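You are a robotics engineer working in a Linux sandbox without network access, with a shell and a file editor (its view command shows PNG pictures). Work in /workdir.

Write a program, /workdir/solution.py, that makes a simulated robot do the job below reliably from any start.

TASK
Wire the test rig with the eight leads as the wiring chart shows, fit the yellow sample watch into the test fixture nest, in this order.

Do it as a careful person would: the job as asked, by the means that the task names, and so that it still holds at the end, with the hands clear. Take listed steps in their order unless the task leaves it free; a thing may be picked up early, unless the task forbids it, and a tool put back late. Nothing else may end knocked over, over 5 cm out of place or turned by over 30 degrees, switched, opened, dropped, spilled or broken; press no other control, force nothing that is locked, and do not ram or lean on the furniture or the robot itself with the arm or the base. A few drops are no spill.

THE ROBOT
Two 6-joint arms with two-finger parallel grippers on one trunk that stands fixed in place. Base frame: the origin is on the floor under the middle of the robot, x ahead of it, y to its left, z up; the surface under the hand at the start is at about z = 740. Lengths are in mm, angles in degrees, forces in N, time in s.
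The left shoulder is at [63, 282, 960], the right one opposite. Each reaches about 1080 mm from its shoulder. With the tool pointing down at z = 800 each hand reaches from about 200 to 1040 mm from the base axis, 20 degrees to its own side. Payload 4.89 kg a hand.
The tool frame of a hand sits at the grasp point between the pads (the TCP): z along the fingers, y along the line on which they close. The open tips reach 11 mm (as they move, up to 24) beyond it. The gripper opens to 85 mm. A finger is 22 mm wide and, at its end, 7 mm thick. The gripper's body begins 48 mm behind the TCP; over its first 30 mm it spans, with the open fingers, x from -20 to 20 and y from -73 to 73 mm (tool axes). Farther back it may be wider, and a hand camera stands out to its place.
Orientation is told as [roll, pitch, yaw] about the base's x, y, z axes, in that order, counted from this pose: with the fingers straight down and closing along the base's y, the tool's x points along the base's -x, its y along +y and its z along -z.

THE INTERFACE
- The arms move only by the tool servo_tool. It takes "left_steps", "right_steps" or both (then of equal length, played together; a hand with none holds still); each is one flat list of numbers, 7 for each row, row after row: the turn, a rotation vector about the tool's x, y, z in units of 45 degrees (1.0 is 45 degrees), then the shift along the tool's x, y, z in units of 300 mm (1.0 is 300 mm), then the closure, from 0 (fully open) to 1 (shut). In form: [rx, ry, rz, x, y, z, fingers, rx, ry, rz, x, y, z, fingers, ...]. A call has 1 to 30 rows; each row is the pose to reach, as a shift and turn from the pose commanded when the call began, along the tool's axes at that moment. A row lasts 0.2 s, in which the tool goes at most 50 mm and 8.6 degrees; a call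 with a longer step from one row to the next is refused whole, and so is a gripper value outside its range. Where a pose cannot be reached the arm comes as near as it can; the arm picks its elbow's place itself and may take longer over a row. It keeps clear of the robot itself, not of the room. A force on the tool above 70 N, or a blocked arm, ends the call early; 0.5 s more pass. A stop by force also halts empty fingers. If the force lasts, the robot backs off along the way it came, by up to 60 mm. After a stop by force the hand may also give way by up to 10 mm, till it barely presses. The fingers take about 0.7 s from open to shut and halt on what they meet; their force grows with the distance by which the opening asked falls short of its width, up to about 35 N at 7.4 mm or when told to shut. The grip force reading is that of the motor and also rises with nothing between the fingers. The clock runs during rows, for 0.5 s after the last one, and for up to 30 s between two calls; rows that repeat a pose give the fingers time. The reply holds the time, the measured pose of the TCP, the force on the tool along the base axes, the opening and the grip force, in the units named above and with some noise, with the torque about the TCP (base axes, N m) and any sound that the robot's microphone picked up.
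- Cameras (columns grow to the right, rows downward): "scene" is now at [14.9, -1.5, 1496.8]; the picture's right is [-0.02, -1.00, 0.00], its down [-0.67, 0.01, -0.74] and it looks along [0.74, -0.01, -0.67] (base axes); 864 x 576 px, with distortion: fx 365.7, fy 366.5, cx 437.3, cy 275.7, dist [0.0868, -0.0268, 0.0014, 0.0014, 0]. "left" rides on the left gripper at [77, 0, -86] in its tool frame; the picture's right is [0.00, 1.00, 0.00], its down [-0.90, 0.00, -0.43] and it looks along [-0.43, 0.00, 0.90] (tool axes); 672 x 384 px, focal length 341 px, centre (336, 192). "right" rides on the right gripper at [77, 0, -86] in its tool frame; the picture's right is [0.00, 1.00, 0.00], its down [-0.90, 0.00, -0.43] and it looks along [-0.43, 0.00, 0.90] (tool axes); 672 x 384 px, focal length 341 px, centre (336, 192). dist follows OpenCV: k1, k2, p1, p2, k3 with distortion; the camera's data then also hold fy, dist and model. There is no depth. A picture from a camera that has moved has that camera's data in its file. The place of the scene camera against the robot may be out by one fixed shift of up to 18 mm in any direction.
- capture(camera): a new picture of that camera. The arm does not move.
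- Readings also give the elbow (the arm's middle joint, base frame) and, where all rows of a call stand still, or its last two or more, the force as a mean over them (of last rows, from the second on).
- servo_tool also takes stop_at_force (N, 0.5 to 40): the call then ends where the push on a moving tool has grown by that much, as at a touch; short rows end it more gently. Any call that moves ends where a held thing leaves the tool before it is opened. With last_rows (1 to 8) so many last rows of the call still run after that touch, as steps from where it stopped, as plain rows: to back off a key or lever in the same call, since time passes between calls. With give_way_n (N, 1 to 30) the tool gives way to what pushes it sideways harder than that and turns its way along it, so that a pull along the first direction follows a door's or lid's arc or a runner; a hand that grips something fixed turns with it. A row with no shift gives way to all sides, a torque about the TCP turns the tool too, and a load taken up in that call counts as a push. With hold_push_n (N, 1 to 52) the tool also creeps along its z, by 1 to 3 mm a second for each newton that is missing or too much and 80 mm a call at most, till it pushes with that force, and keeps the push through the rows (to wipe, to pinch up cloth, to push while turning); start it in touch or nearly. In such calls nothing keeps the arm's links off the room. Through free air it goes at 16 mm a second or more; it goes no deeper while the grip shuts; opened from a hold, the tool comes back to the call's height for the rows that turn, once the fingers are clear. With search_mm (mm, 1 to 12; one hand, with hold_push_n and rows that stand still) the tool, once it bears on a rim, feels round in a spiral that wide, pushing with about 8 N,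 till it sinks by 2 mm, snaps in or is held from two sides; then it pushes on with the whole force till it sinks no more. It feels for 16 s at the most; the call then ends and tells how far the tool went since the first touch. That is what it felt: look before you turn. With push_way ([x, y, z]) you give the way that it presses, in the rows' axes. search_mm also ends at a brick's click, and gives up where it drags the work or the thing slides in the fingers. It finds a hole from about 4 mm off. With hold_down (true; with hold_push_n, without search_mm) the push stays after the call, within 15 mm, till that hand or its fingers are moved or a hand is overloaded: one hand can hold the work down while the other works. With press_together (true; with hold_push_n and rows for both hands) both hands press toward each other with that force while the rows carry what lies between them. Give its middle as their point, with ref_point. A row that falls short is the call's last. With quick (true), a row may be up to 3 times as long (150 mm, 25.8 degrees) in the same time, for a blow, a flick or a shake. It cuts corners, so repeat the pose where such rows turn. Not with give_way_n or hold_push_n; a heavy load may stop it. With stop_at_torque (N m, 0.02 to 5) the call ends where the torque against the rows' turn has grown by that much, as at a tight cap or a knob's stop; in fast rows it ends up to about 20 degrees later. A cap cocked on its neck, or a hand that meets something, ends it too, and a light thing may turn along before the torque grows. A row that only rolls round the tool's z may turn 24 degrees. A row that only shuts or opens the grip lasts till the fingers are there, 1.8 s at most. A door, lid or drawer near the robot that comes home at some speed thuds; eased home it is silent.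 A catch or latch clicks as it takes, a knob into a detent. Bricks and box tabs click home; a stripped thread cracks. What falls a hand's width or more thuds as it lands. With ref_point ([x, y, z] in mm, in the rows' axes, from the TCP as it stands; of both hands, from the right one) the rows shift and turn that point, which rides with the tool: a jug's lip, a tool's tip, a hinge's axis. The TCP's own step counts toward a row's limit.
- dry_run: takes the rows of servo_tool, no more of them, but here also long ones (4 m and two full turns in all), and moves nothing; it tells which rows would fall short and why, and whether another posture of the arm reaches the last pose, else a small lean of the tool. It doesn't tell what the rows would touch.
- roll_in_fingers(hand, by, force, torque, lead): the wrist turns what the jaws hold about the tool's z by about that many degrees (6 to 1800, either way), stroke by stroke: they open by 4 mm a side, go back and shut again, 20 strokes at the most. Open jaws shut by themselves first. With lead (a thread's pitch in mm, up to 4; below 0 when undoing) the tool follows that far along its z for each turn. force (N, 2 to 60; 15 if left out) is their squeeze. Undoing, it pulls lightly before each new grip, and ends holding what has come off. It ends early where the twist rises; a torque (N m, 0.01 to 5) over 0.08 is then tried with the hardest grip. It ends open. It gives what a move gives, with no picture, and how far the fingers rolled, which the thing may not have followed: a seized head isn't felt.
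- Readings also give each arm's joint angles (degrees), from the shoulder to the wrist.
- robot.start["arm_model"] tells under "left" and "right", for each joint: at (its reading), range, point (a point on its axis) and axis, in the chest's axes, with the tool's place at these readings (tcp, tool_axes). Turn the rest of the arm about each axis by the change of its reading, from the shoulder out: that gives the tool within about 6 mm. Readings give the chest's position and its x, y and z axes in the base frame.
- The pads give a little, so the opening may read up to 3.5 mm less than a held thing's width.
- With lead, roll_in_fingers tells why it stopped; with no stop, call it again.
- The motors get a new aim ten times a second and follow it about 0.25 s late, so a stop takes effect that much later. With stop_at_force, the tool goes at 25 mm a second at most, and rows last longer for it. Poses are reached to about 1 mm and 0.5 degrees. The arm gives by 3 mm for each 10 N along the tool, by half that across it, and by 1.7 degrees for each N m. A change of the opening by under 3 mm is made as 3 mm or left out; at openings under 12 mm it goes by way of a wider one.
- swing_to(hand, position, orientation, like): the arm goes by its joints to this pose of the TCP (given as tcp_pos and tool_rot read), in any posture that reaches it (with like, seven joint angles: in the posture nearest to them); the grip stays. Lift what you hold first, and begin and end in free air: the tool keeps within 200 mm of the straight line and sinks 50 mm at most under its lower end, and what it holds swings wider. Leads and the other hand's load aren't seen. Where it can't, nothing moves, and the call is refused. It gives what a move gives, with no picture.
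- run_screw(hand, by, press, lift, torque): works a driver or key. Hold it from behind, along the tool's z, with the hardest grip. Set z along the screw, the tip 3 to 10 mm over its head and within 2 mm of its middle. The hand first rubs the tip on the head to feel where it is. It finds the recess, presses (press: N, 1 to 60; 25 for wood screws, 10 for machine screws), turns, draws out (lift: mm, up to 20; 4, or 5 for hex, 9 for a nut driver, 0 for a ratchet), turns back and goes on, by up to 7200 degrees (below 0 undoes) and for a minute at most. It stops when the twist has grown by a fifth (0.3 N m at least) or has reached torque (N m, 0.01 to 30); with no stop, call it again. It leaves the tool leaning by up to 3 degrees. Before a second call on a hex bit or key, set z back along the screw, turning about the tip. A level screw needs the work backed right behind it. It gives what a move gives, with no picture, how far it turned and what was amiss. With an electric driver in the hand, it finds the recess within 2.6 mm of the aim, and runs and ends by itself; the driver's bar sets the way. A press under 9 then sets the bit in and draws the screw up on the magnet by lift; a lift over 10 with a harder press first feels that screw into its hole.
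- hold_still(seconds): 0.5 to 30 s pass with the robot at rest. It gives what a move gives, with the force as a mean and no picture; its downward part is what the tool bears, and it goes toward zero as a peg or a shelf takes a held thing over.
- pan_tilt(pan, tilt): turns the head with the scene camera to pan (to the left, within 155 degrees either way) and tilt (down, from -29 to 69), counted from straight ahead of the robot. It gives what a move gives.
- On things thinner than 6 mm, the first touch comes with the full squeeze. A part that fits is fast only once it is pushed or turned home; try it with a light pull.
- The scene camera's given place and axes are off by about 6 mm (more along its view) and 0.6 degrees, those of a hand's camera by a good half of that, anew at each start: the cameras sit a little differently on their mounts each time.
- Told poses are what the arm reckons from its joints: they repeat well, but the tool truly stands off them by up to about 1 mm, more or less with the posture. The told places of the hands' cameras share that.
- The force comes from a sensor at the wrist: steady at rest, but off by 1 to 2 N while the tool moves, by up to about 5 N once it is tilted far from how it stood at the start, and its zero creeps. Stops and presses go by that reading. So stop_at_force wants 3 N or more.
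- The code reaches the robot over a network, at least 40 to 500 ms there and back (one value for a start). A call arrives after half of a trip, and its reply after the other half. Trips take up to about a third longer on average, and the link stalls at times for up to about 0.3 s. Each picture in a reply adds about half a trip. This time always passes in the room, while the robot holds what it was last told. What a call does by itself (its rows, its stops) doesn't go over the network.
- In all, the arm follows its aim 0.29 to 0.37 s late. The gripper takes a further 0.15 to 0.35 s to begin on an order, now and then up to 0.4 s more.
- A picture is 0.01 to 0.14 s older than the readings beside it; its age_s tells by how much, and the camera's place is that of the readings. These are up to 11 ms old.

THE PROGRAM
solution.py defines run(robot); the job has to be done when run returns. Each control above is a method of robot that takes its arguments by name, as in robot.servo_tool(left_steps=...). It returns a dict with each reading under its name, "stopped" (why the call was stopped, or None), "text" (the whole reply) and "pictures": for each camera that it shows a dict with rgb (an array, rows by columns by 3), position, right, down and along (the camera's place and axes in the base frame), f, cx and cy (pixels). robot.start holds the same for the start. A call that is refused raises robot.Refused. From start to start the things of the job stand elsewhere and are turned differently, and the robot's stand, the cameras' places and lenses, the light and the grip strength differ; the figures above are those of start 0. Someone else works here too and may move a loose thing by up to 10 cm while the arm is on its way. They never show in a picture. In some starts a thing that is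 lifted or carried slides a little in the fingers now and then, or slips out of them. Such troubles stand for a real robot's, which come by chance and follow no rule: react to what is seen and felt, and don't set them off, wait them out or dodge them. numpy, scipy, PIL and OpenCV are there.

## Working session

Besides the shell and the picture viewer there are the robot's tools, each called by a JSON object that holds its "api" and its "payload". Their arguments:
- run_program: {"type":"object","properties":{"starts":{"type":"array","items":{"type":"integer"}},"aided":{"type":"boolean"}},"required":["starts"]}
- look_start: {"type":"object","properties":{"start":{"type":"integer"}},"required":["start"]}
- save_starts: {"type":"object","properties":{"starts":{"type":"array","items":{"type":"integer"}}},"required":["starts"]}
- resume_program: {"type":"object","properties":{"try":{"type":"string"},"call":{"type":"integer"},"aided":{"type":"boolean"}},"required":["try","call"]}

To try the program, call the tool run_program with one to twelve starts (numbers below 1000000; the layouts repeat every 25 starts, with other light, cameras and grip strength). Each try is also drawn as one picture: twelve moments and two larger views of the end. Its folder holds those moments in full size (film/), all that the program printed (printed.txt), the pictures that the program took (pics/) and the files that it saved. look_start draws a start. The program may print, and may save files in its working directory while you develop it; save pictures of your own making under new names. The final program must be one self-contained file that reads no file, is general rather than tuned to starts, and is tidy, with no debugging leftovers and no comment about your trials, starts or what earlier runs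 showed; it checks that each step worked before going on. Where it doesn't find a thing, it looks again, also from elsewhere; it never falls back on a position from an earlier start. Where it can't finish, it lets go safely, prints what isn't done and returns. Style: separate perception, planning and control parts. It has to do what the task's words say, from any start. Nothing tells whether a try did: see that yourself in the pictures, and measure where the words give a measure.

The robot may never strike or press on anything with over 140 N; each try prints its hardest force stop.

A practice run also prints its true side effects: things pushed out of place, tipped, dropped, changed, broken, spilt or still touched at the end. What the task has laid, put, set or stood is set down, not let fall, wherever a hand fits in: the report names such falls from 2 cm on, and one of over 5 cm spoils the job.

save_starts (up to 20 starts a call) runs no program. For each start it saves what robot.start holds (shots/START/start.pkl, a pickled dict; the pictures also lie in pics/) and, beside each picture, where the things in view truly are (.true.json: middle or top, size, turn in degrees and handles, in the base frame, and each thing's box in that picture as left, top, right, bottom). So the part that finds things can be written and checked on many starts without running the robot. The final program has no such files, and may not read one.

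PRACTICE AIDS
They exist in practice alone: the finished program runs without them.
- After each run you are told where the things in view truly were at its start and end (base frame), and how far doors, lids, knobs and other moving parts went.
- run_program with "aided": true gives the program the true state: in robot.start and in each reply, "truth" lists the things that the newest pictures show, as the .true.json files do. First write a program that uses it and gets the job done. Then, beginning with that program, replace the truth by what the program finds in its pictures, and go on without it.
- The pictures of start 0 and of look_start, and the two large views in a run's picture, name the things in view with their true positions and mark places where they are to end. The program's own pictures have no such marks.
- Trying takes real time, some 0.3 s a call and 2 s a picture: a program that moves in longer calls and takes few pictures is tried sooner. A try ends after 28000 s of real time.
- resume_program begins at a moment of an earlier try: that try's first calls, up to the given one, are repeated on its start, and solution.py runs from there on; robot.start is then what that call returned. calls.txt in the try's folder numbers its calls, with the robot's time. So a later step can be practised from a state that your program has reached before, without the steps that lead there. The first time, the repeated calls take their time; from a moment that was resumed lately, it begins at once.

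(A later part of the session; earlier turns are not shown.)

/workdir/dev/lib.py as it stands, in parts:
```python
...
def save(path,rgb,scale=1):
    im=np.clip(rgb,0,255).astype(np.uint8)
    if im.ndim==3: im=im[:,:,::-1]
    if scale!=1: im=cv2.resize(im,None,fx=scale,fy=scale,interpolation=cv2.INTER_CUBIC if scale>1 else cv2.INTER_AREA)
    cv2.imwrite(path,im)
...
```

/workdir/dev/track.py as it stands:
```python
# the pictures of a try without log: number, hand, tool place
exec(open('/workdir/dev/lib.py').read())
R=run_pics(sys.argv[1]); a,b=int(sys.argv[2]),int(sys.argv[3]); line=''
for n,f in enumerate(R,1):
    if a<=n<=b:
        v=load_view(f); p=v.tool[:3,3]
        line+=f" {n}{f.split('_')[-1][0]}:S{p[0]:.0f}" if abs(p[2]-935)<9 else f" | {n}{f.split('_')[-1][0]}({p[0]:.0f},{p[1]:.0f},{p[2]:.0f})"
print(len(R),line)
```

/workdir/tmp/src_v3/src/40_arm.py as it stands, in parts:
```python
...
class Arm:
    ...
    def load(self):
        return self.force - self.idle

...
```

```bash
cd /workdir && python3 dev/final.py && cp solution.py tmp/final_v4.py && diff tmp/final_v3.py solution.py
```

```text
2226 lines []
662c662
<     def __init__(self, picture, rig, plug):
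---
>     def __init__(self, picture, rig, plug, known_plugs):
677,680c677,682
<         for glossy in find_plugs(picture, rig, "black", plug.place):
<             if glossy.likeness > 0.8 and np.linalg.norm(glossy.place - plug.place) > 12.0:
<                 local = apply(inverse(glossy.pose) @ flat, cells)
<                 self.bodies |= np.all(np.abs(local[..., :2]) < [PLUG_HALF, PLUG_RADIUS], -1)
---
>         neighbours = [other for other in known_plugs if picture.shows(other.colour, other.place[None])[0][0] > 0.5]
>         neighbours += [other for colour in CHART for other in find_plugs(picture, rig, colour, plug.place)]
>         for other in neighbours:
>             if np.linalg.norm(other.place - plug.place) > 12.0:
>                 local = apply(inverse(other.pose) @ flat, cells)
>                 self.bodies |= np.all(np.abs(local[..., :2]) < [PLUG_HALF + SLEEVE, PLUG_RADIUS], -1)
833c835
<         return [plug for plug in self.loose if plug.colour == colour and len(self.setbacks_at(plug)) < 3]
---
>         return [plug for plug in self.loose if plug.colour == colour and len(self.setbacks_at(plug)) < 4]
1051a1054,1056
> BY_CORD = -36.0  # a plug with no room beside it is moved by its cord, this far along it
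> 
> 
1062a1068,1073
>     def holds_at(self, opening):
>         """Whether shut fingers that halt at this opening have what they were meant to take."""
>         if self.along == BY_CORD:
>             return abs(opening - 2 * CORD_RADIUS) < 2.5
>         return abs(opening - 2 * PLUG_RADIUS) < 1.2
> 
1092c1103
<     ways = []
---
>     inner, ways = CORD_RADIUS if along == BY_CORD else PLUG_RADIUS, []
1095,1096c1106,1107
<         blocked = clutter.area(clutter.bodies, along, PLUG_RADIUS, half + 4.0) > 3
<         grazing = clutter.area(clutter.bodies, along, PLUG_RADIUS, half + 9.0) > 3
---
>         crowding = sum(cost for beyond, cost in ((4.0, 24.0), (7.0, 6.0), (9.0, 2.0))
>                        if clutter.area(clutter.bodies, along, inner, half + beyond) > 3)
1099c1110
<         cost = 30.0 * blocked + 12.0 * crossed + 2.0 * grazing + underfoot + between_pads + 0.01 * (opening - 24.0) ** 2
---
>         cost = crowding + 12.0 * crossed + underfoot + between_pads + 0.01 * (opening - 24.0) ** 2
1107c1118
<     for along in (-3.0, -6.0, -9.0, -12.0, 0.0, 4.0, 9.0, 13.0, -17.0):
---
>     for along in (-3.0, -6.0, -9.0, -12.0, 0.0, 4.0, 9.0, 13.0, -17.0, BY_CORD):
1109a1121,1122
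>         if along == BY_CORD:
>             cost += 2.0 - 3.0 * len(failed)
1352c1365
<         cost = grasp.cost + 4.0 * len(bench.setbacks_at(plug)) + 2.0 * (plug.likeness < 0.8)
---
>         cost = grasp.cost + 9.0 * len(bench.setbacks_at(plug)) + 2.0 * (plug.likeness < 0.8)
1687c1700
<         self.grip(replace(plug, pose=pose))
---
>         self.grip(replace(plug, pose=pose), grasp)
1692c1705
<     def grip(self, plug):
---
>     def grip(self, plug, grasp):
1694c1707
<         if abs(self.arm.opening - 2 * PLUG_RADIUS) > 1.2:
---
>         if not grasp.holds_at(self.arm.opening):
1704c1717
<         if abs(self.arm.opening - self.held.width) > 2.0:
---
>         if abs(self.arm.opening - self.held.width) > 2.0 or not self.arm.holds():
1846c1859
<         self.grip(plug)
---
>         self.grip(plug, grasp)
1856c1869
<         clutter = Clutter(picture, self.rig, plug)
---
>         clutter = Clutter(picture, self.rig, plug, self.bench.loose)
```

{"api": "run_program", "payload": {"starts": [7010,7000,7002,7005,7006,7008,7009,7011,7013,7014,7015,7016]}}

```text
start 7010: the program ran to its end; ended at 1779 s after 697 calls; force stops 0; side effects: none; picture: runs/048_start7010/film.png
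truly, at the start (base frame, mm): red lead middle [852.0, 185.0, 743.0]; red plug middle [764.0, 224.0, 747.0], turned -98.0 degrees; red plug middle [757.0, 180.0, 747.0], turned -98.0 degrees; black lead middle [801.0, -34.0, 744.0]; black plug middle [699.0, -13.0, 747.0], turned -90.0 degrees; black plug middle [690.0, -54.0, 747.0], turned -91.0 degrees; yellow lead middle [786.0, 305.0, 743.0]; yellow plug middle [686.0, 349.0, 747.0], turned -72.0 degrees; yellow plug middle [700.0, 307.0, 747.0], turned -72.0 degrees; orange lead middle [793.0, 11.0, 744.0]; orange plug middle [726.0, 99.0, 747.0], turned -131.0 degrees; orange plug middle [701.0, 65.0, 747.0], turned -128.0 degrees; blue lead middle [854.0, -316.0, 743.0]; blue plug middle [767.0, -299.0, 747.0], turned -101.0 degrees; blue plug middle [758.0, -342.0, 747.0], turned -101.0 degrees; white lead middle [859.0, -117.0, 747.0]
truly, at the end (base frame, mm): red lead middle [793.0, 244.0, 751.0]; red plug middle [886.0, 171.0, 770.0], turned 90.0 degrees; red plug middle [886.0, 322.0, 770.0], turned 90.0 degrees; black lead middle [807.0, 149.0, 762.0]; black plug middle [886.0, 280.0, 770.0], turned -90.0 degrees; black plug middle [886.0, 19.0, 770.0], turned -90.0 degrees; yellow lead middle [814.0, 114.0, 759.0]; yellow plug middle [886.0, -23.0, 770.0], turned 90.0 degrees; yellow plug middle [886.0, 238.0, 770.0], turned 91.0 degrees; orange lead middle [783.0, 88.0, 752.0]; orange plug middle [886.0, 61.0, 770.0], turned 90.0 degrees; orange plug middle [885.0, 129.0, 770.0], turned 90.0 degrees; blue lead middle [797.0, -168.0, 754.0]; blue plug middle [888.0, -259.0, 770.0], turned 89.0 degrees; blue plug middle [888.0, -65.0, 770.0], turned 90.0 degrees; white lead middle [800.0, -203.0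, 751.0]
All eight leads are wired and the watch is in its nest.

start 7000: the program ran to its end; ended at 1660 s after 770 calls; force stops 0; side effects: none; picture: runs/048_start7000/film.png
truly, at the start (base frame, mm): red lead middle [840.0, 303.0, 744.0]; red plug middle [753.0, 372.0, 747.0], turned -97.0 degrees; red plug middle [748.0, 329.0, 747.0], turned -97.0 degrees; black lead middle [763.0, 65.0, 743.0]; black plug middle [657.0, 88.0, 747.0], turned -91.0 degrees; black plug middle [656.0, 44.0, 747.0], turned -91.0 degrees; yellow lead middle [778.0, 366.0, 743.0]; yellow plug middle [675.0, 370.0, 747.0], turned -92.0 degrees; yellow plug middle [674.0, 326.0, 747.0], turned -92.0 degrees; orange lead middle [868.0, 170.0, 743.0]; orange plug middle [795.0, 175.0, 747.0], turned -86.0 degrees; orange plug middle [797.0, 131.0, 747.0], turned -86.0 degrees; blue lead middle [788.0, -214.0, 743.0]; blue plug middle [687.0, -169.0, 747.0], turned -103.0 degrees; blue plug middle [677.0, -212.0, 747.0], turned -103.0 degrees; white lead middle [797.0, -19.0, 743.0]
truly, at the end (base frame, mm): red lead middle [790.0, 362.0, 754.0]; red plug middle [886.0, 271.0, 770.0], turned 90.0 degrees; red plug middle [886.0, 422.0, 770.0], turned 90.0 degrees; black lead middle [807.0, 252.0, 758.0]; black plug middle [886.0, 119.0, 770.0], turned 90.0 degrees; black plug middle [886.0, 380.0, 770.0], turned 90.0 degrees; yellow lead middle [778.0, 366.0, 743.0]; yellow plug middle [675.0, 370.0, 747.0], turned -92.0 degrees; yellow plug middle [674.0, 326.0, 747.0], turned -92.0 degrees; orange lead middle [810.0, 183.0, 753.0]; orange plug middle [886.0, 161.0, 770.0], turned 90.0 degrees; orange plug middle [886.0, 229.0, 770.0], turned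 90.0 degrees; blue lead middle [792.0, -61.0, 753.0]; blue plug middle [888.0, -159.0, 770.0], turned 90.0 degrees; blue plug middle [888.0, 35.0, 770.0], turned 90.0 degrees; white lead middle [791.0, -103.0, 756.0]
Not done: the yellow lead is not home in supply 5 V; the yellow lead is not home in fixture chg; the watch is not in its nest

start 7002: the program ran to its end; ended at 1640 s after 686 calls; force stops 0; side effects: none; picture: runs/048_start7002/film.png
truly, at the start (base frame, mm): red lead middle [851.0, 226.0, 743.0]; red plug middle [766.0, 263.0, 747.0], turned -68.0 degrees; red plug middle [782.0, 223.0, 747.0], turned -68.0 degrees; black lead middle [775.0, 58.0, 743.0]; black plug middle [663.0, 50.0, 747.0], turned -53.0 degrees; black plug middle [690.0, 15.0, 747.0], turned -53.0 degrees; yellow lead middle [792.0, 327.0, 743.0]; yellow plug middle [698.0, 382.0, 747.0], turned -109.0 degrees; yellow plug middle [684.0, 341.0, 747.0], turned -109.0 degrees; orange lead middle [853.0, 125.0, 743.0]; orange plug middle [766.0, 121.0, 747.0], turned -69.0 degrees; orange plug middle [781.0, 80.0, 747.0], turned -69.0 degrees; blue lead middle [839.0, -253.0, 743.0]; blue plug middle [731.0, -246.0, 747.0], turned -73.0 degrees; blue plug middle [744.0, -288.0, 747.0], turned -73.0 degrees; white lead middle [859.0, -64.0, 743.0]
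truly, at the end (base frame, mm): red lead middle [809.0, 315.0, 754.0]; red plug middle [886.0, 221.0, 770.0], turned 90.0 degrees; red plug middle [886.0, 372.0, 770.0], turned 90.0 degrees; black lead middle [809.0, 204.0, 756.0]; black plug middle [886.0, 69.0, 770.0], turned 90.0 degrees; black plug middle [886.0, 330.0, 770.0], turned 90.0 degrees; yellow lead middle [808.0, 157.0, 754.0]; yellow plug middle [886.0, 27.0, 770.0], turned 90.0 degrees; yellow plug middle [886.0, 288.0, 770.0], turned 90.0 degrees; orange lead middle [801.0, 146.0, 752.0]; orange plug middle [886.0, 111.0, 770.0], turned 90.0 degrees; orange plug middle [886.0, 179.0, 770.0], turned 90.0 degrees; blue lead middle [794.0, -105.0, 752.0]; blue plug middle [888.0, -209.0, 770.0], turned 90.0 degrees; blue plug middle [888.0, -15.0, 770.0], turned 90.0 degrees; white lead middle [801.0, -156.0, 750.0]
All eight leads are wired and the watch is in its nest.

start 7005: the program ran to its end; ended at 1692 s after 662 calls; force stops 0; side effects: none; picture: runs/048_start7005/film.png
truly, at the start (base frame, mm): red lead middle [845.0, 215.0, 743.0]; red plug middle [777.0, 221.0, 747.0], turned -122.0 degrees; red plug middle [754.0, 183.0, 747.0], turned -122.0 degrees; black lead middle [860.0, 33.0, 748.0]; black plug middle [801.0, 42.0, 747.0], turned -115.0 degrees; black plug middle [782.0, 2.0, 747.0], turned -115.0 degrees; yellow lead middle [778.0, 343.0, 743.0]; yellow plug middle [674.0, 373.0, 747.0], turned -94.0 degrees; yellow plug middle [670.0, 329.0, 747.0], turned -94.0 degrees; orange lead middle [816.0, 136.0, 743.0]; orange plug middle [707.0, 138.0, 747.0], turned -80.0 degrees; orange plug middle [715.0, 95.0, 747.0], turned -80.0 degrees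; blue lead middle [837.0, -263.0, 743.0]; blue plug middle [736.0, -243.0, 747.0], turned -96.0 degrees; blue plug middle [731.0, -287.0, 747.0], turned -96.0 degrees; white lead middle [858.0, -66.0, 746.0]
truly, at the end (base frame, mm): red lead middle [805.0, 271.0, 755.0]; red plug middle [886.0, 221.0, 770.0], turned 90.0 degrees; red plug middle [886.0, 372.0, 770.0], turned 90.0 degrees; black lead middle [816.0, 204.0, 758.0]; black plug middle [886.0, 69.0, 770.0], turned 89.0 degrees; black plug middle [886.0, 330.0, 770.0], turned 90.0 degrees; yellow lead middle [808.0, 157.0, 756.0]; yellow plug middle [886.0, 27.0, 770.0], turned 90.0 degrees; yellow plug middle [886.0, 288.0, 770.0], turned 90.0 degrees; orange lead middle [782.0, 142.0, 753.0]; orange plug middle [886.0, 111.0, 770.0], turned 90.0 degrees; orange plug middle [886.0, 179.0, 770.0], turned 90.0 degrees; blue lead middle [793.0, -114.0, 752.0]; blue plug middle [888.0, -209.0, 770.0], turned 90.0 degrees; blue plug middle [888.0, -15.0, 770.0], turned 91.0 degrees; white lead middle [802.0, -147.0, 751.0]
All eight leads are wired and the watch is in its nest.

start 7006: the program ran to its end; ended at 1643 s after 687 calls; force stops 0; side effects: none; picture: runs/048_start7006/film.png
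truly, at the start (base frame, mm): red lead middle [811.0, 157.0, 743.0]; red plug middle [703.0, 147.0, 747.0], turned -73.0 degrees; red plug middle [716.0, 105.0, 747.0], turned -73.0 degrees; black lead middle [835.0, -77.0, 743.0]; black plug middle [752.0, -41.0, 747.0], turned -122.0 degrees; black plug middle [729.0, -79.0, 747.0], turned -122.0 degrees; yellow lead middle [840.0, 240.0, 743.0]; yellow plug middle [758.0, 234.0, 747.0], turned -91.0 degrees; yellow plug middle [757.0, 190.0, 747.0], turned -91.0 degrees; orange lead middle [858.0, 29.0, 746.0]; orange plug middle [790.0, 54.0, 747.0], turned -108.0 degrees; orange plug middle [776.0, 12.0, 747.0], turned -108.0 degrees; blue lead middle [839.0, -343.0, 743.0]; blue plug middle [733.0, -327.0, 747.0], turned -67.0 degrees; blue plug middle [750.0, -368.0, 747.0], turned -67.0 degrees; white lead middle [844.0, -158.0, 743.0]
truly, at the end (base frame, mm): red lead middle [786.0, 199.0, 754.0]; red plug middle [886.0, 121.0, 770.0], turned 90.0 degrees; red plug middle [886.0, 272.0, 770.0], turned 90.0 degrees; black lead middle [808.0, 99.0, 757.0]; black plug middle [886.0, -31.0, 770.0], turned 90.0 degrees; black plug middle [886.0, 230.0, 770.0], turned 90.0 degrees; yellow lead middle [819.0, 51.0, 762.0]; yellow plug middle [886.0, -73.0, 770.0], turned 90.0 degrees; yellow plug middle [886.0, 188.0, 770.0], turned 90.0 degrees; orange lead middle [808.0, 30.0, 754.0]; orange plug middle [886.0, 11.0, 770.0], turned 90.0 degrees; orange plug middle [886.0, 79.0, 770.0], turned 90.0 degrees; blue lead middle [794.0, -204.0, 753.0]; blue plug middle [888.0, -309.0, 770.0], turned 90.0 degrees; blue plug middle [888.0, -115.0, 770.0], turned 90.0 degrees; white lead middle [797.0, -242.0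, 752.0]
All eight leads are wired and the watch is in its nest.

start 7008: the program ran to its end; ended at 1776 s after 660 calls; force stops 0; side effects: none; picture: runs/048_start7008/film.png
truly, at the start (base frame, mm): red lead middle [848.0, 228.0, 743.0]; red plug middle [749.0, 237.0, 747.0], turned -77.0 degrees; red plug middle [759.0, 194.0, 747.0], turned -77.0 degrees; black lead middle [852.0, 28.0, 744.0]; black plug middle [770.0, 78.0, 747.0], turned -108.0 degrees; black plug middle [757.0, 36.0, 747.0], turned -108.0 degrees; yellow lead middle [766.0, 269.0, 743.0]; yellow plug middle [679.0, 277.0, 747.0], turned -116.0 degrees; yellow plug middle [660.0, 238.0, 747.0], turned -116.0 degrees; orange lead middle [800.0, 138.0, 743.0]; orange plug middle [694.0, 163.0, 747.0], turned -92.0 degrees; orange plug middle [693.0, 119.0, 747.0], turned -92.0 degrees; blue lead middle [784.0, -273.0, 743.0]; blue plug middle [683.0, -229.0, 747.0], turned -102.0 degrees; blue plug middle [673.0, -272.0, 747.0], turned -102.0 degrees; white lead middle [770.0, -5.0, 743.0]
truly, at the end (base frame, mm): red lead middle [793.0, 310.0, 751.0]; red plug middle [886.0, 221.0, 770.0], turned 90.0 degrees; red plug middle [886.0, 372.0, 770.0], turned 90.0 degrees; black lead middle [812.0, 198.0, 752.0]; black plug middle [886.0, 69.0, 770.0], turned 90.0 degrees; black plug middle [886.0, 330.0, 770.0], turned 90.0 degrees; yellow lead middle [810.0, 153.0, 757.0]; yellow plug middle [886.0, 27.0, 770.0], turned 90.0 degrees; yellow plug middle [886.0, 288.0, 770.0], turned 90.0 degrees; orange lead middle [782.0, 139.0, 754.0]; orange plug middle [886.0, 111.0, 770.0], turned 90.0 degrees; orange plug middle [886.0, 179.0, 770.0], turned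 90.0 degrees; blue lead middle [792.0, -110.0, 753.0]; blue plug middle [888.0, -209.0, 770.0], turned 90.0 degrees; blue plug middle [888.0, -15.0, 770.0], turned 90.0 degrees; white lead middle [791.0, -155.0, 755.0]
All eight leads are wired and the watch is in its nest.

start 7009: the program ran to its end; ended at 1651 s after 640 calls; force stops 0; side effects: none; picture: runs/048_start7009/film.png
truly, at the start (base frame, mm): red lead middle [860.0, 227.0, 743.0]; red plug middle [790.0, 262.0, 747.0], turned -116.0 degrees; red plug middle [771.0, 223.0, 747.0], turned -116.0 degrees; black lead middle [854.0, 138.0, 747.0]; black plug middle [768.0, 173.0, 747.0], turned -98.0 degrees; black plug middle [761.0, 130.0, 747.0], turned -98.0 degrees; yellow lead middle [795.0, 383.0, 743.0]; yellow plug middle [685.0, 399.0, 747.0], turned -75.0 degrees; yellow plug middle [696.0, 357.0, 747.0], turned -75.0 degrees; orange lead middle [769.0, 45.0, 743.0]; orange plug middle [690.0, 121.0, 747.0], turned -122.0 degrees; orange plug middle [667.0, 83.0, 747.0], turned -122.0 degrees; blue lead middle [854.0, -265.0, 743.0]; blue plug middle [760.0, -252.0, 747.0], turned -89.0 degrees; blue plug middle [761.0, -296.0, 747.0], turned -89.0 degrees; white lead middle [846.0, -57.0, 743.0]
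truly, at the end (base frame, mm): red lead middle [798.0, 288.0, 752.0]; red plug middle [886.0, 221.0, 770.0], turned 90.0 degrees; red plug middle [886.0, 372.0, 770.0], turned 90.0 degrees; black lead middle [812.0, 198.0, 752.0]; black plug middle [886.0, 69.0, 770.0], turned 89.0 degrees; black plug middle [886.0, 330.0, 770.0], turned 90.0 degrees; yellow lead middle [809.0, 160.0, 754.0]; yellow plug middle [886.0, 27.0, 770.0], turned 90.0 degrees; yellow plug middle [886.0, 288.0, 770.0], turned 90.0 degrees; orange lead middle [782.0, 140.0, 754.0]; orange plug middle [886.0, 111.0, 770.0], turned 90.0 degrees; orange plug middle [886.0, 179.0, 770.0], turned 90.0 degrees; blue lead middle [798.0, -110.0, 752.0]; blue plug middle [888.0, -209.0, 770.0], turned 90.0 degrees; blue plug middle [888.0, -15.0, 770.0], turned 90.0 degrees; white lead middle [798.0, -141.0, 751.0]
All eight leads are wired and the watch is in its nest.

start 7011: the program ran to its end; ended at 1576 s after 660 calls; force stops 0; side effects: none; picture: runs/048_start7011/film.png
truly, at the start (base frame, mm): red lead middle [872.0, 235.0, 743.0]; red plug middle [804.0, 229.0, 747.0], turned -80.0 degrees; red plug middle [811.0, 185.0, 747.0], turned -80.0 degrees; black lead middle [870.0, 12.0, 743.0]; black plug middle [811.0, -20.0, 747.0], turned -96.0 degrees; black plug middle [807.0, -64.0, 747.0], turned -96.0 degrees; yellow lead middle [832.0, 388.0, 743.0]; yellow plug middle [728.0, 411.0, 747.0], turned -59.0 degrees; yellow plug middle [751.0, 373.0, 747.0], turned -59.0 degrees; orange lead middle [762.0, 163.0, 743.0]; orange plug middle [653.0, 164.0, 747.0], turned -79.0 degrees; orange plug middle [662.0, 121.0, 747.0], turned -79.0 degrees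; blue lead middle [822.0, -210.0, 743.0]; blue plug middle [711.0, -219.0, 747.0], turned -73.0 degrees; blue plug middle [724.0, -261.0, 747.0], turned -73.0 degrees; white lead middle [774.0, -48.0, 743.0]
truly, at the end (base frame, mm): red lead middle [809.0, 290.0, 753.0]; red plug middle [886.0, 221.0, 770.0], turned 89.0 degrees; red plug middle [886.0, 372.0, 770.0], turned 90.0 degrees; black lead middle [812.0, 193.0, 758.0]; black plug middle [886.0, 69.0, 770.0], turned 90.0 degrees; black plug middle [886.0, 330.0, 770.0], turned 91.0 degrees; yellow lead middle [809.0, 161.0, 754.0]; yellow plug middle [886.0, 27.0, 770.0], turned 90.0 degrees; yellow plug middle [886.0, 288.0, 770.0], turned 90.0 degrees; orange lead middle [782.0, 153.0, 755.0]; orange plug middle [886.0, 111.0, 770.0], turned 90.0 degrees; orange plug middle [886.0, 179.0, 770.0], turned 90.0 degrees; blue lead middle [792.0, -111.0, 754.0]; blue plug middle [888.0, -209.0, 770.0], turned 90.0 degrees; blue plug middle [888.0, -15.0, 770.0], turned 90.0 degrees; white lead middle [793.0, -146.0, 753.0]
All eight leads are wired and the watch is in its nest.

start 7013: the program ran to its end; ended at 1688 s after 632 calls; force stops 0; side effects: none; picture: runs/048_start7013/film.png
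truly, at the start (base frame, mm): red lead middle [807.0, 293.0, 743.0]; red plug middle [699.0, 300.0, 747.0], turned -82.0 degrees; red plug middle [705.0, 256.0, 747.0], turned -82.0 degrees; black lead middle [853.0, 91.0, 743.0]; black plug middle [763.0, 118.0, 747.0], turned -85.0 degrees; black plug middle [766.0, 74.0, 747.0], turned -85.0 degrees; yellow lead middle [839.0, 375.0, 744.0]; yellow plug middle [743.0, 401.0, 747.0], turned -98.0 degrees; yellow plug middle [736.0, 358.0, 747.0], turned -98.0 degrees; orange lead middle [836.0, 198.0, 743.0]; orange plug middle [745.0, 199.0, 747.0], turned -90.0 degrees; orange plug middle [746.0, 155.0, 747.0], turned -90.0 degrees; blue lead middle [857.0, -212.0, 743.0]; blue plug middle [762.0, -215.0, 747.0], turned -70.0 degrees; blue plug middle [777.0, -257.0, 747.0], turned -70.0 degrees; white lead middle [818.0, -14.0, 743.0]
truly, at the end (base frame, mm): red lead middle [787.0, 349.0, 754.0]; red plug middle [886.0, 271.0, 770.0], turned 90.0 degrees; red plug middle [886.0, 422.0, 770.0], turned 90.0 degrees; black lead middle [813.0, 250.0, 751.0]; black plug middle [886.0, 119.0, 770.0], turned 90.0 degrees; black plug middle [886.0, 380.0, 770.0], turned 91.0 degrees; yellow lead middle [808.0, 206.0, 755.0]; yellow plug middle [886.0, 77.0, 770.0], turned 90.0 degrees; yellow plug middle [886.0, 338.0, 770.0], turned 91.0 degrees; orange lead middle [796.0, 177.0, 752.0]; orange plug middle [886.0, 161.0, 770.0], turned 90.0 degrees; orange plug middle [886.0, 229.0, 770.0], turned 90.0 degrees; blue lead middle [800.0, -56.0, 752.0]; blue plug middle [888.0, -159.0, 770.0], turned 89.0 degrees; blue plug middle [888.0, 35.0, 770.0], turned 90.0 degrees; white lead middle [793.0, -104.0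, 751.0]
All eight leads are wired and the watch is in its nest.

start 7014: the program ran to its end; ended at 1632 s after 739 calls; force stops 0; side effects: none; picture: runs/048_start7014/film.png
truly, at the start (base frame, mm): red lead middle [852.0, 226.0, 743.0]; red plug middle [765.0, 268.0, 747.0], turned -82.0 degrees; red plug middle [771.0, 224.0, 747.0], turned -82.0 degrees; black lead middle [849.0, -26.0, 744.0]; black plug middle [764.0, 23.0, 747.0], turned -107.0 degrees; black plug middle [752.0, -19.0, 747.0], turned -107.0 degrees; yellow lead middle [783.0, 388.0, 743.0]; yellow plug middle [672.0, 393.0, 747.0], turned -72.0 degrees; yellow plug middle [686.0, 351.0, 747.0], turned -72.0 degrees; orange lead middle [773.0, 153.0, 743.0]; orange plug middle [665.0, 171.0, 747.0], turned -88.0 degrees; orange plug middle [667.0, 127.0, 747.0], turned -88.0 degrees; blue lead middle [851.0, -300.0, 746.0]; blue plug middle [766.0, -248.0, 747.0], turned -109.0 degrees; blue plug middle [752.0, -290.0, 747.0], turned -109.0 degrees; white lead middle [769.0, -19.0, 743.0]
truly, at the end (base frame, mm): red lead middle [803.0, 310.0, 752.0]; red plug middle [886.0, 221.0, 770.0], turned 90.0 degrees; red plug middle [886.0, 372.0, 770.0], turned 90.0 degrees; black lead middle [810.0, 199.0, 755.0]; black plug middle [886.0, 69.0, 770.0], turned 90.0 degrees; black plug middle [886.0, 330.0, 770.0], turned 90.0 degrees; yellow lead middle [808.0, 159.0, 755.0]; yellow plug middle [886.0, 27.0, 770.0], turned 90.0 degrees; yellow plug middle [886.0, 288.0, 770.0], turned 90.0 degrees; orange lead middle [773.0, 153.0, 743.0]; orange plug middle [665.0, 171.0, 747.0], turned -88.0 degrees; orange plug middle [667.0, 127.0, 747.0],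 turned -88.0 degrees; blue lead middle [796.0, -118.0, 752.0]; blue plug middle [888.0, -209.0, 770.0], turned 89.0 degrees; blue plug middle [888.0, -15.0, 770.0], turned 91.0 degrees; white lead middle [791.0, -156.0, 755.0]
Not done: the orange lead is not home in meter out; the orange lead is not home in fixture bat+; the watch is not in its nest

start 7015: the program ran to its end; ended at 1480 s after 658 calls; force stops 0; side effects: none; picture: runs/048_start7015/film.png
truly, at the start (base frame, mm): red lead middle [841.0, 234.0, 743.0]; red plug middle [750.0, 279.0, 747.0], turned -72.0 degrees; red plug middle [764.0, 237.0, 747.0], turned -72.0 degrees; black lead middle [852.0, -20.0, 744.0]; black plug middle [768.0, 23.0, 747.0], turned -104.0 degrees; black plug middle [757.0, -19.0, 747.0], turned -104.0 degrees; yellow lead middle [872.0, 445.0, 743.0]; yellow plug middle [764.0, 437.0, 747.0], turned -74.0 degrees; yellow plug middle [775.0, 395.0, 747.0], turned -74.0 degrees; orange lead middle [791.0, 159.0, 743.0]; orange plug middle [685.0, 180.0, 747.0], turned -90.0 degrees; orange plug middle [685.0, 136.0, 747.0], turned -90.0 degrees; blue lead middle [836.0, -304.0, 744.0]; blue plug middle [742.0, -252.0, 747.0], turned -108.0 degrees; blue plug middle [728.0, -294.0, 747.0], turned -108.0 degrees; white lead middle [785.0, -16.0, 743.0]
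truly, at the end (base frame, mm): red lead middle [804.0, 320.0, 753.0]; red plug middle [886.0, 221.0, 770.0], turned 90.0 degrees; red plug middle [886.0, 372.0, 770.0], turned 91.0 degrees; black lead middle [810.0, 199.0, 757.0]; black plug middle [886.0, 69.0, 770.0], turned 90.0 degrees; black plug middle [886.0, 330.0, 770.0], turned 90.0 degrees; yellow lead middle [807.0, 157.0, 758.0]; yellow plug middle [886.0, 27.0, 770.0], turned 89.0 degrees; yellow plug middle [886.0, 288.0, 770.0], turned 90.0 degrees; orange lead middle [783.0, 137.0, 752.0]; orange plug middle [886.0, 111.0, 770.0], turned 90.0 degrees; orange plug middle [886.0, 179.0, 770.0], turned 90.0 degrees; blue lead middle [793.0, -112.0, 751.0]; blue plug middle [888.0, -209.0, 770.0], turned 90.0 degrees; blue plug middle [888.0, -15.0, 770.0], turned 90.0 degrees; white lead middle [792.0, -152.0, 755.0]
All eight leads are wired and the watch is in its nest.

start 7016: the program ran to its end; ended at 1479 s after 652 calls; force stops 0; side effects: none; picture: runs/048_start7016/film.png
truly, at the start (base frame, mm): red lead middle [769.0, 201.0, 743.0]; red plug middle [659.0, 195.0, 747.0], turned -70.0 degrees; red plug middle [674.0, 154.0, 747.0], turned -70.0 degrees; black lead middle [791.0, -1.0, 743.0]; black plug middle [682.0, 9.0, 747.0], turned -84.0 degrees; black plug middle [687.0, -35.0, 747.0], turned -84.0 degrees; yellow lead middle [859.0, 266.0, 744.0]; yellow plug middle [779.0, 280.0, 747.0], turned -98.0 degrees; yellow plug middle [773.0, 237.0, 747.0], turned -98.0 degrees; orange lead middle [857.0, 76.0, 744.0]; orange plug middle [789.0, 103.0, 747.0], turned -117.0 degrees; orange plug middle [769.0, 65.0, 747.0], turned -117.0 degrees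; blue lead middle [781.0, -357.0, 743.0]; blue plug middle [683.0, -304.0, 747.0], turned -107.0 degrees; blue plug middle [670.0, -346.0, 747.0], turned -107.0 degrees; white lead middle [838.0, -119.0, 743.0]
truly, at the end (base frame, mm): red lead middle [786.0, 249.0, 754.0]; red plug middle [886.0, 171.0, 770.0], turned 90.0 degrees; red plug middle [886.0, 322.0, 770.0], turned 90.0 degrees; black lead middle [808.0, 149.0, 754.0]; black plug middle [886.0, 19.0, 770.0], turned 90.0 degrees; black plug middle [886.0, 280.0, 770.0], turned 91.0 degrees; yellow lead middle [813.0, 105.0, 755.0]; yellow plug middle [886.0, -23.0, 770.0], turned 90.0 degrees; yellow plug middle [886.0, 238.0, 770.0], turned 91.0 degrees; orange lead middle [806.0, 71.0, 751.0]; orange plug middle [886.0, 61.0, 770.0], turned 90.0 degrees; orange plug middle [886.0, 129.0, 770.0], turned 90.0 degrees; blue lead middle [792.0, -163.0, 754.0]; blue plug middle [888.0, -259.0, 770.0], turned 90.0 degrees; blue plug middle [888.0, -65.0, 770.0], turned 90.0 degrees; white lead middle [795.0, -213.0, 752.0]
All eight leads are wired and the watch is in its nest.
```

```bash
cd /workdir && python3 dev/verify.py 048; for s in 7000 7014; do python3 dev/track.py 048_start$s 24 400 | sed 's/ [0-9]*[lr]:S7[0-9]*//g'; python3 - <<E
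import pickle,numpy as np
cal=pickle.load(open('/workdir/tmp/cal_048_start$s.pkl','rb'))
for k in cal: np.save(f'/workdir/runs/048_start$s/{k}_cal.npy',np.array(cal[k]))
E
done
```

```text
7000 no watch in the last pictures
7002 182 pics; watch off nest [-0.1 -0.5  0.4] heading 0 tilt 0
7005 175 pics; watch off nest [-0.  -0.4 -0.8] heading 0 tilt 0
7006 182 pics; watch off nest [-0.3 -0.  -0. ] heading 1 tilt 0
7008 175 pics; watch off nest [ 0.5 -0.  -0.1] heading 1 tilt 0
7009 168 pics; watch off nest [-0.2  0.  -0.1] heading 0 tilt 0
7010 182 pics; watch off nest [-0.5  0.3 -0.3] heading 1 tilt 0
7011 175 pics; watch off nest [ 1.2 -0.2 -0.5] heading 1 tilt 0
7013 168 pics; watch off nest [-0.9 -0.3  0.3] heading 0 tilt 0
7014 no watch in the last pictures
7015 168 pics; watch off nest [-1.   0.4  0.1] heading 0 tilt 0
7016 168 pics; watch off nest [0.2 0.4 0.5] heading 1 tilt 0
232  | 25r(742,-381,822) | 26r(793,-378,806) | 27r(846,-49,789) | 33r(737,-387,821) | 34r(735,-335,806) | 35r(846,-267,788) | 41r(731,-9,823) | 42r(782,-13,805) | 43r(846,-310,791) | 49r(734,-23,822) | 50r(759,-69,806) | 51r(846,-91,789) | 57r(635,-202,822) | 58r(685,-214,805) | 59r(847,35,789) | 65r(693,-289,822) | 66r(705,-240,806) | 67r(846,-159,789) | 73l(706,335,823) | 74l(756,328,806) | 75l(852,422,791) | 81l(724,119,822) | 82l(714,170,807) | 83l(851,270,789) | 89r(646,-33,822) | 90r(695,-36,805) | 91r(847,-7,789) | 97r(710,-336,821) | 98r(718,-286,806) | 99r(846,-201,789) | 105l(753,129,824) | 106l(750,174,823) | 112l(752,128,822) | 113l(750,173,822) | 119l(755,129,823) | 120l(805,133,806) | 121l(853,229,790) | 127l(669,-12,823) | 128l(700,23,806) | 129l(854,161,790) | 135l(612,46,824) | 136l(663,44,806) | 137l(851,379,790) | 143l(701,56,823) | 144l(711,106,805) | 145l(851,118,789) |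 151l(630,329,823) | 152l(631,372,823) | 158l(633,370,824) | 164l(630,329,822) | 165l(631,372,823) | 171l(633,371,824) | 177l(632,329,822) | 178l(632,372,823) | 184l(630,370,824) | 190l(629,329,823) | 191l(632,372,823) | 197l(630,369,823) 213r:S659 214r:S659 215r:S659 216r:S658 217r:S659 218l:S662 219l:S661 220l:S662 221l:S661 222l:S660
221  | 25l(720,262,823) | 26l(772,269,805) | 27l(850,221,789) | 33l(701,512,821) | 34l(732,470,805) | 35l(850,373,788) | 41l(621,171,822) | 47l(621,125,824) | 53r(724,-233,822) | 54r(773,-250,806) | 55r(847,-210,788) | 61r(646,65,822) | 62r(674,22,806) | 63r(847,-14,789) | 69r(656,-400,823) | 70r(707,-395,806) | 71r(848,-99,789) | 77r(759,-442,823) | 78r(759,-392,806) | 79r(847,-318,789) | 85r(625,-250,823) | 86r(676,-256,806) | 87r(847,-141,789) | 93r(763,-482,822) | 94r(763,-432,807) | 95r(847,-360,789) | 101l(719,33,822) | 102l(770,22,806) | 108l(707,-9,822) | 109l(755,-19,805) | 110l(853,330,789) | 116l(701,22,822) | 117l(717,70,806) | 118l(850,69,789) | 124l(630,378,822) | 125l(678,394,805) | 126l(850,27,789) | 132l(700,357,821) | 133l(717,308,805) | 134l(850,287,788) | 140r(617,-45,822) | 141r(666,-32,806) | 142r(847,-251,789) | 148r(681,50,823) | 149r(690,-1,806) | 150r(848,-58,789) | 156l(621,125,822) | 162l(618,170,822) | 168l(618,170,820) | 174l(621,125,823) | 180l(620,170,822) | 186l(623,125,821) 202r:S661 203r:S660 204r:S661 205r:S661 206r:S661 207l:S659 208l:S660 209l:S659 210l:S659 211l:S659
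```

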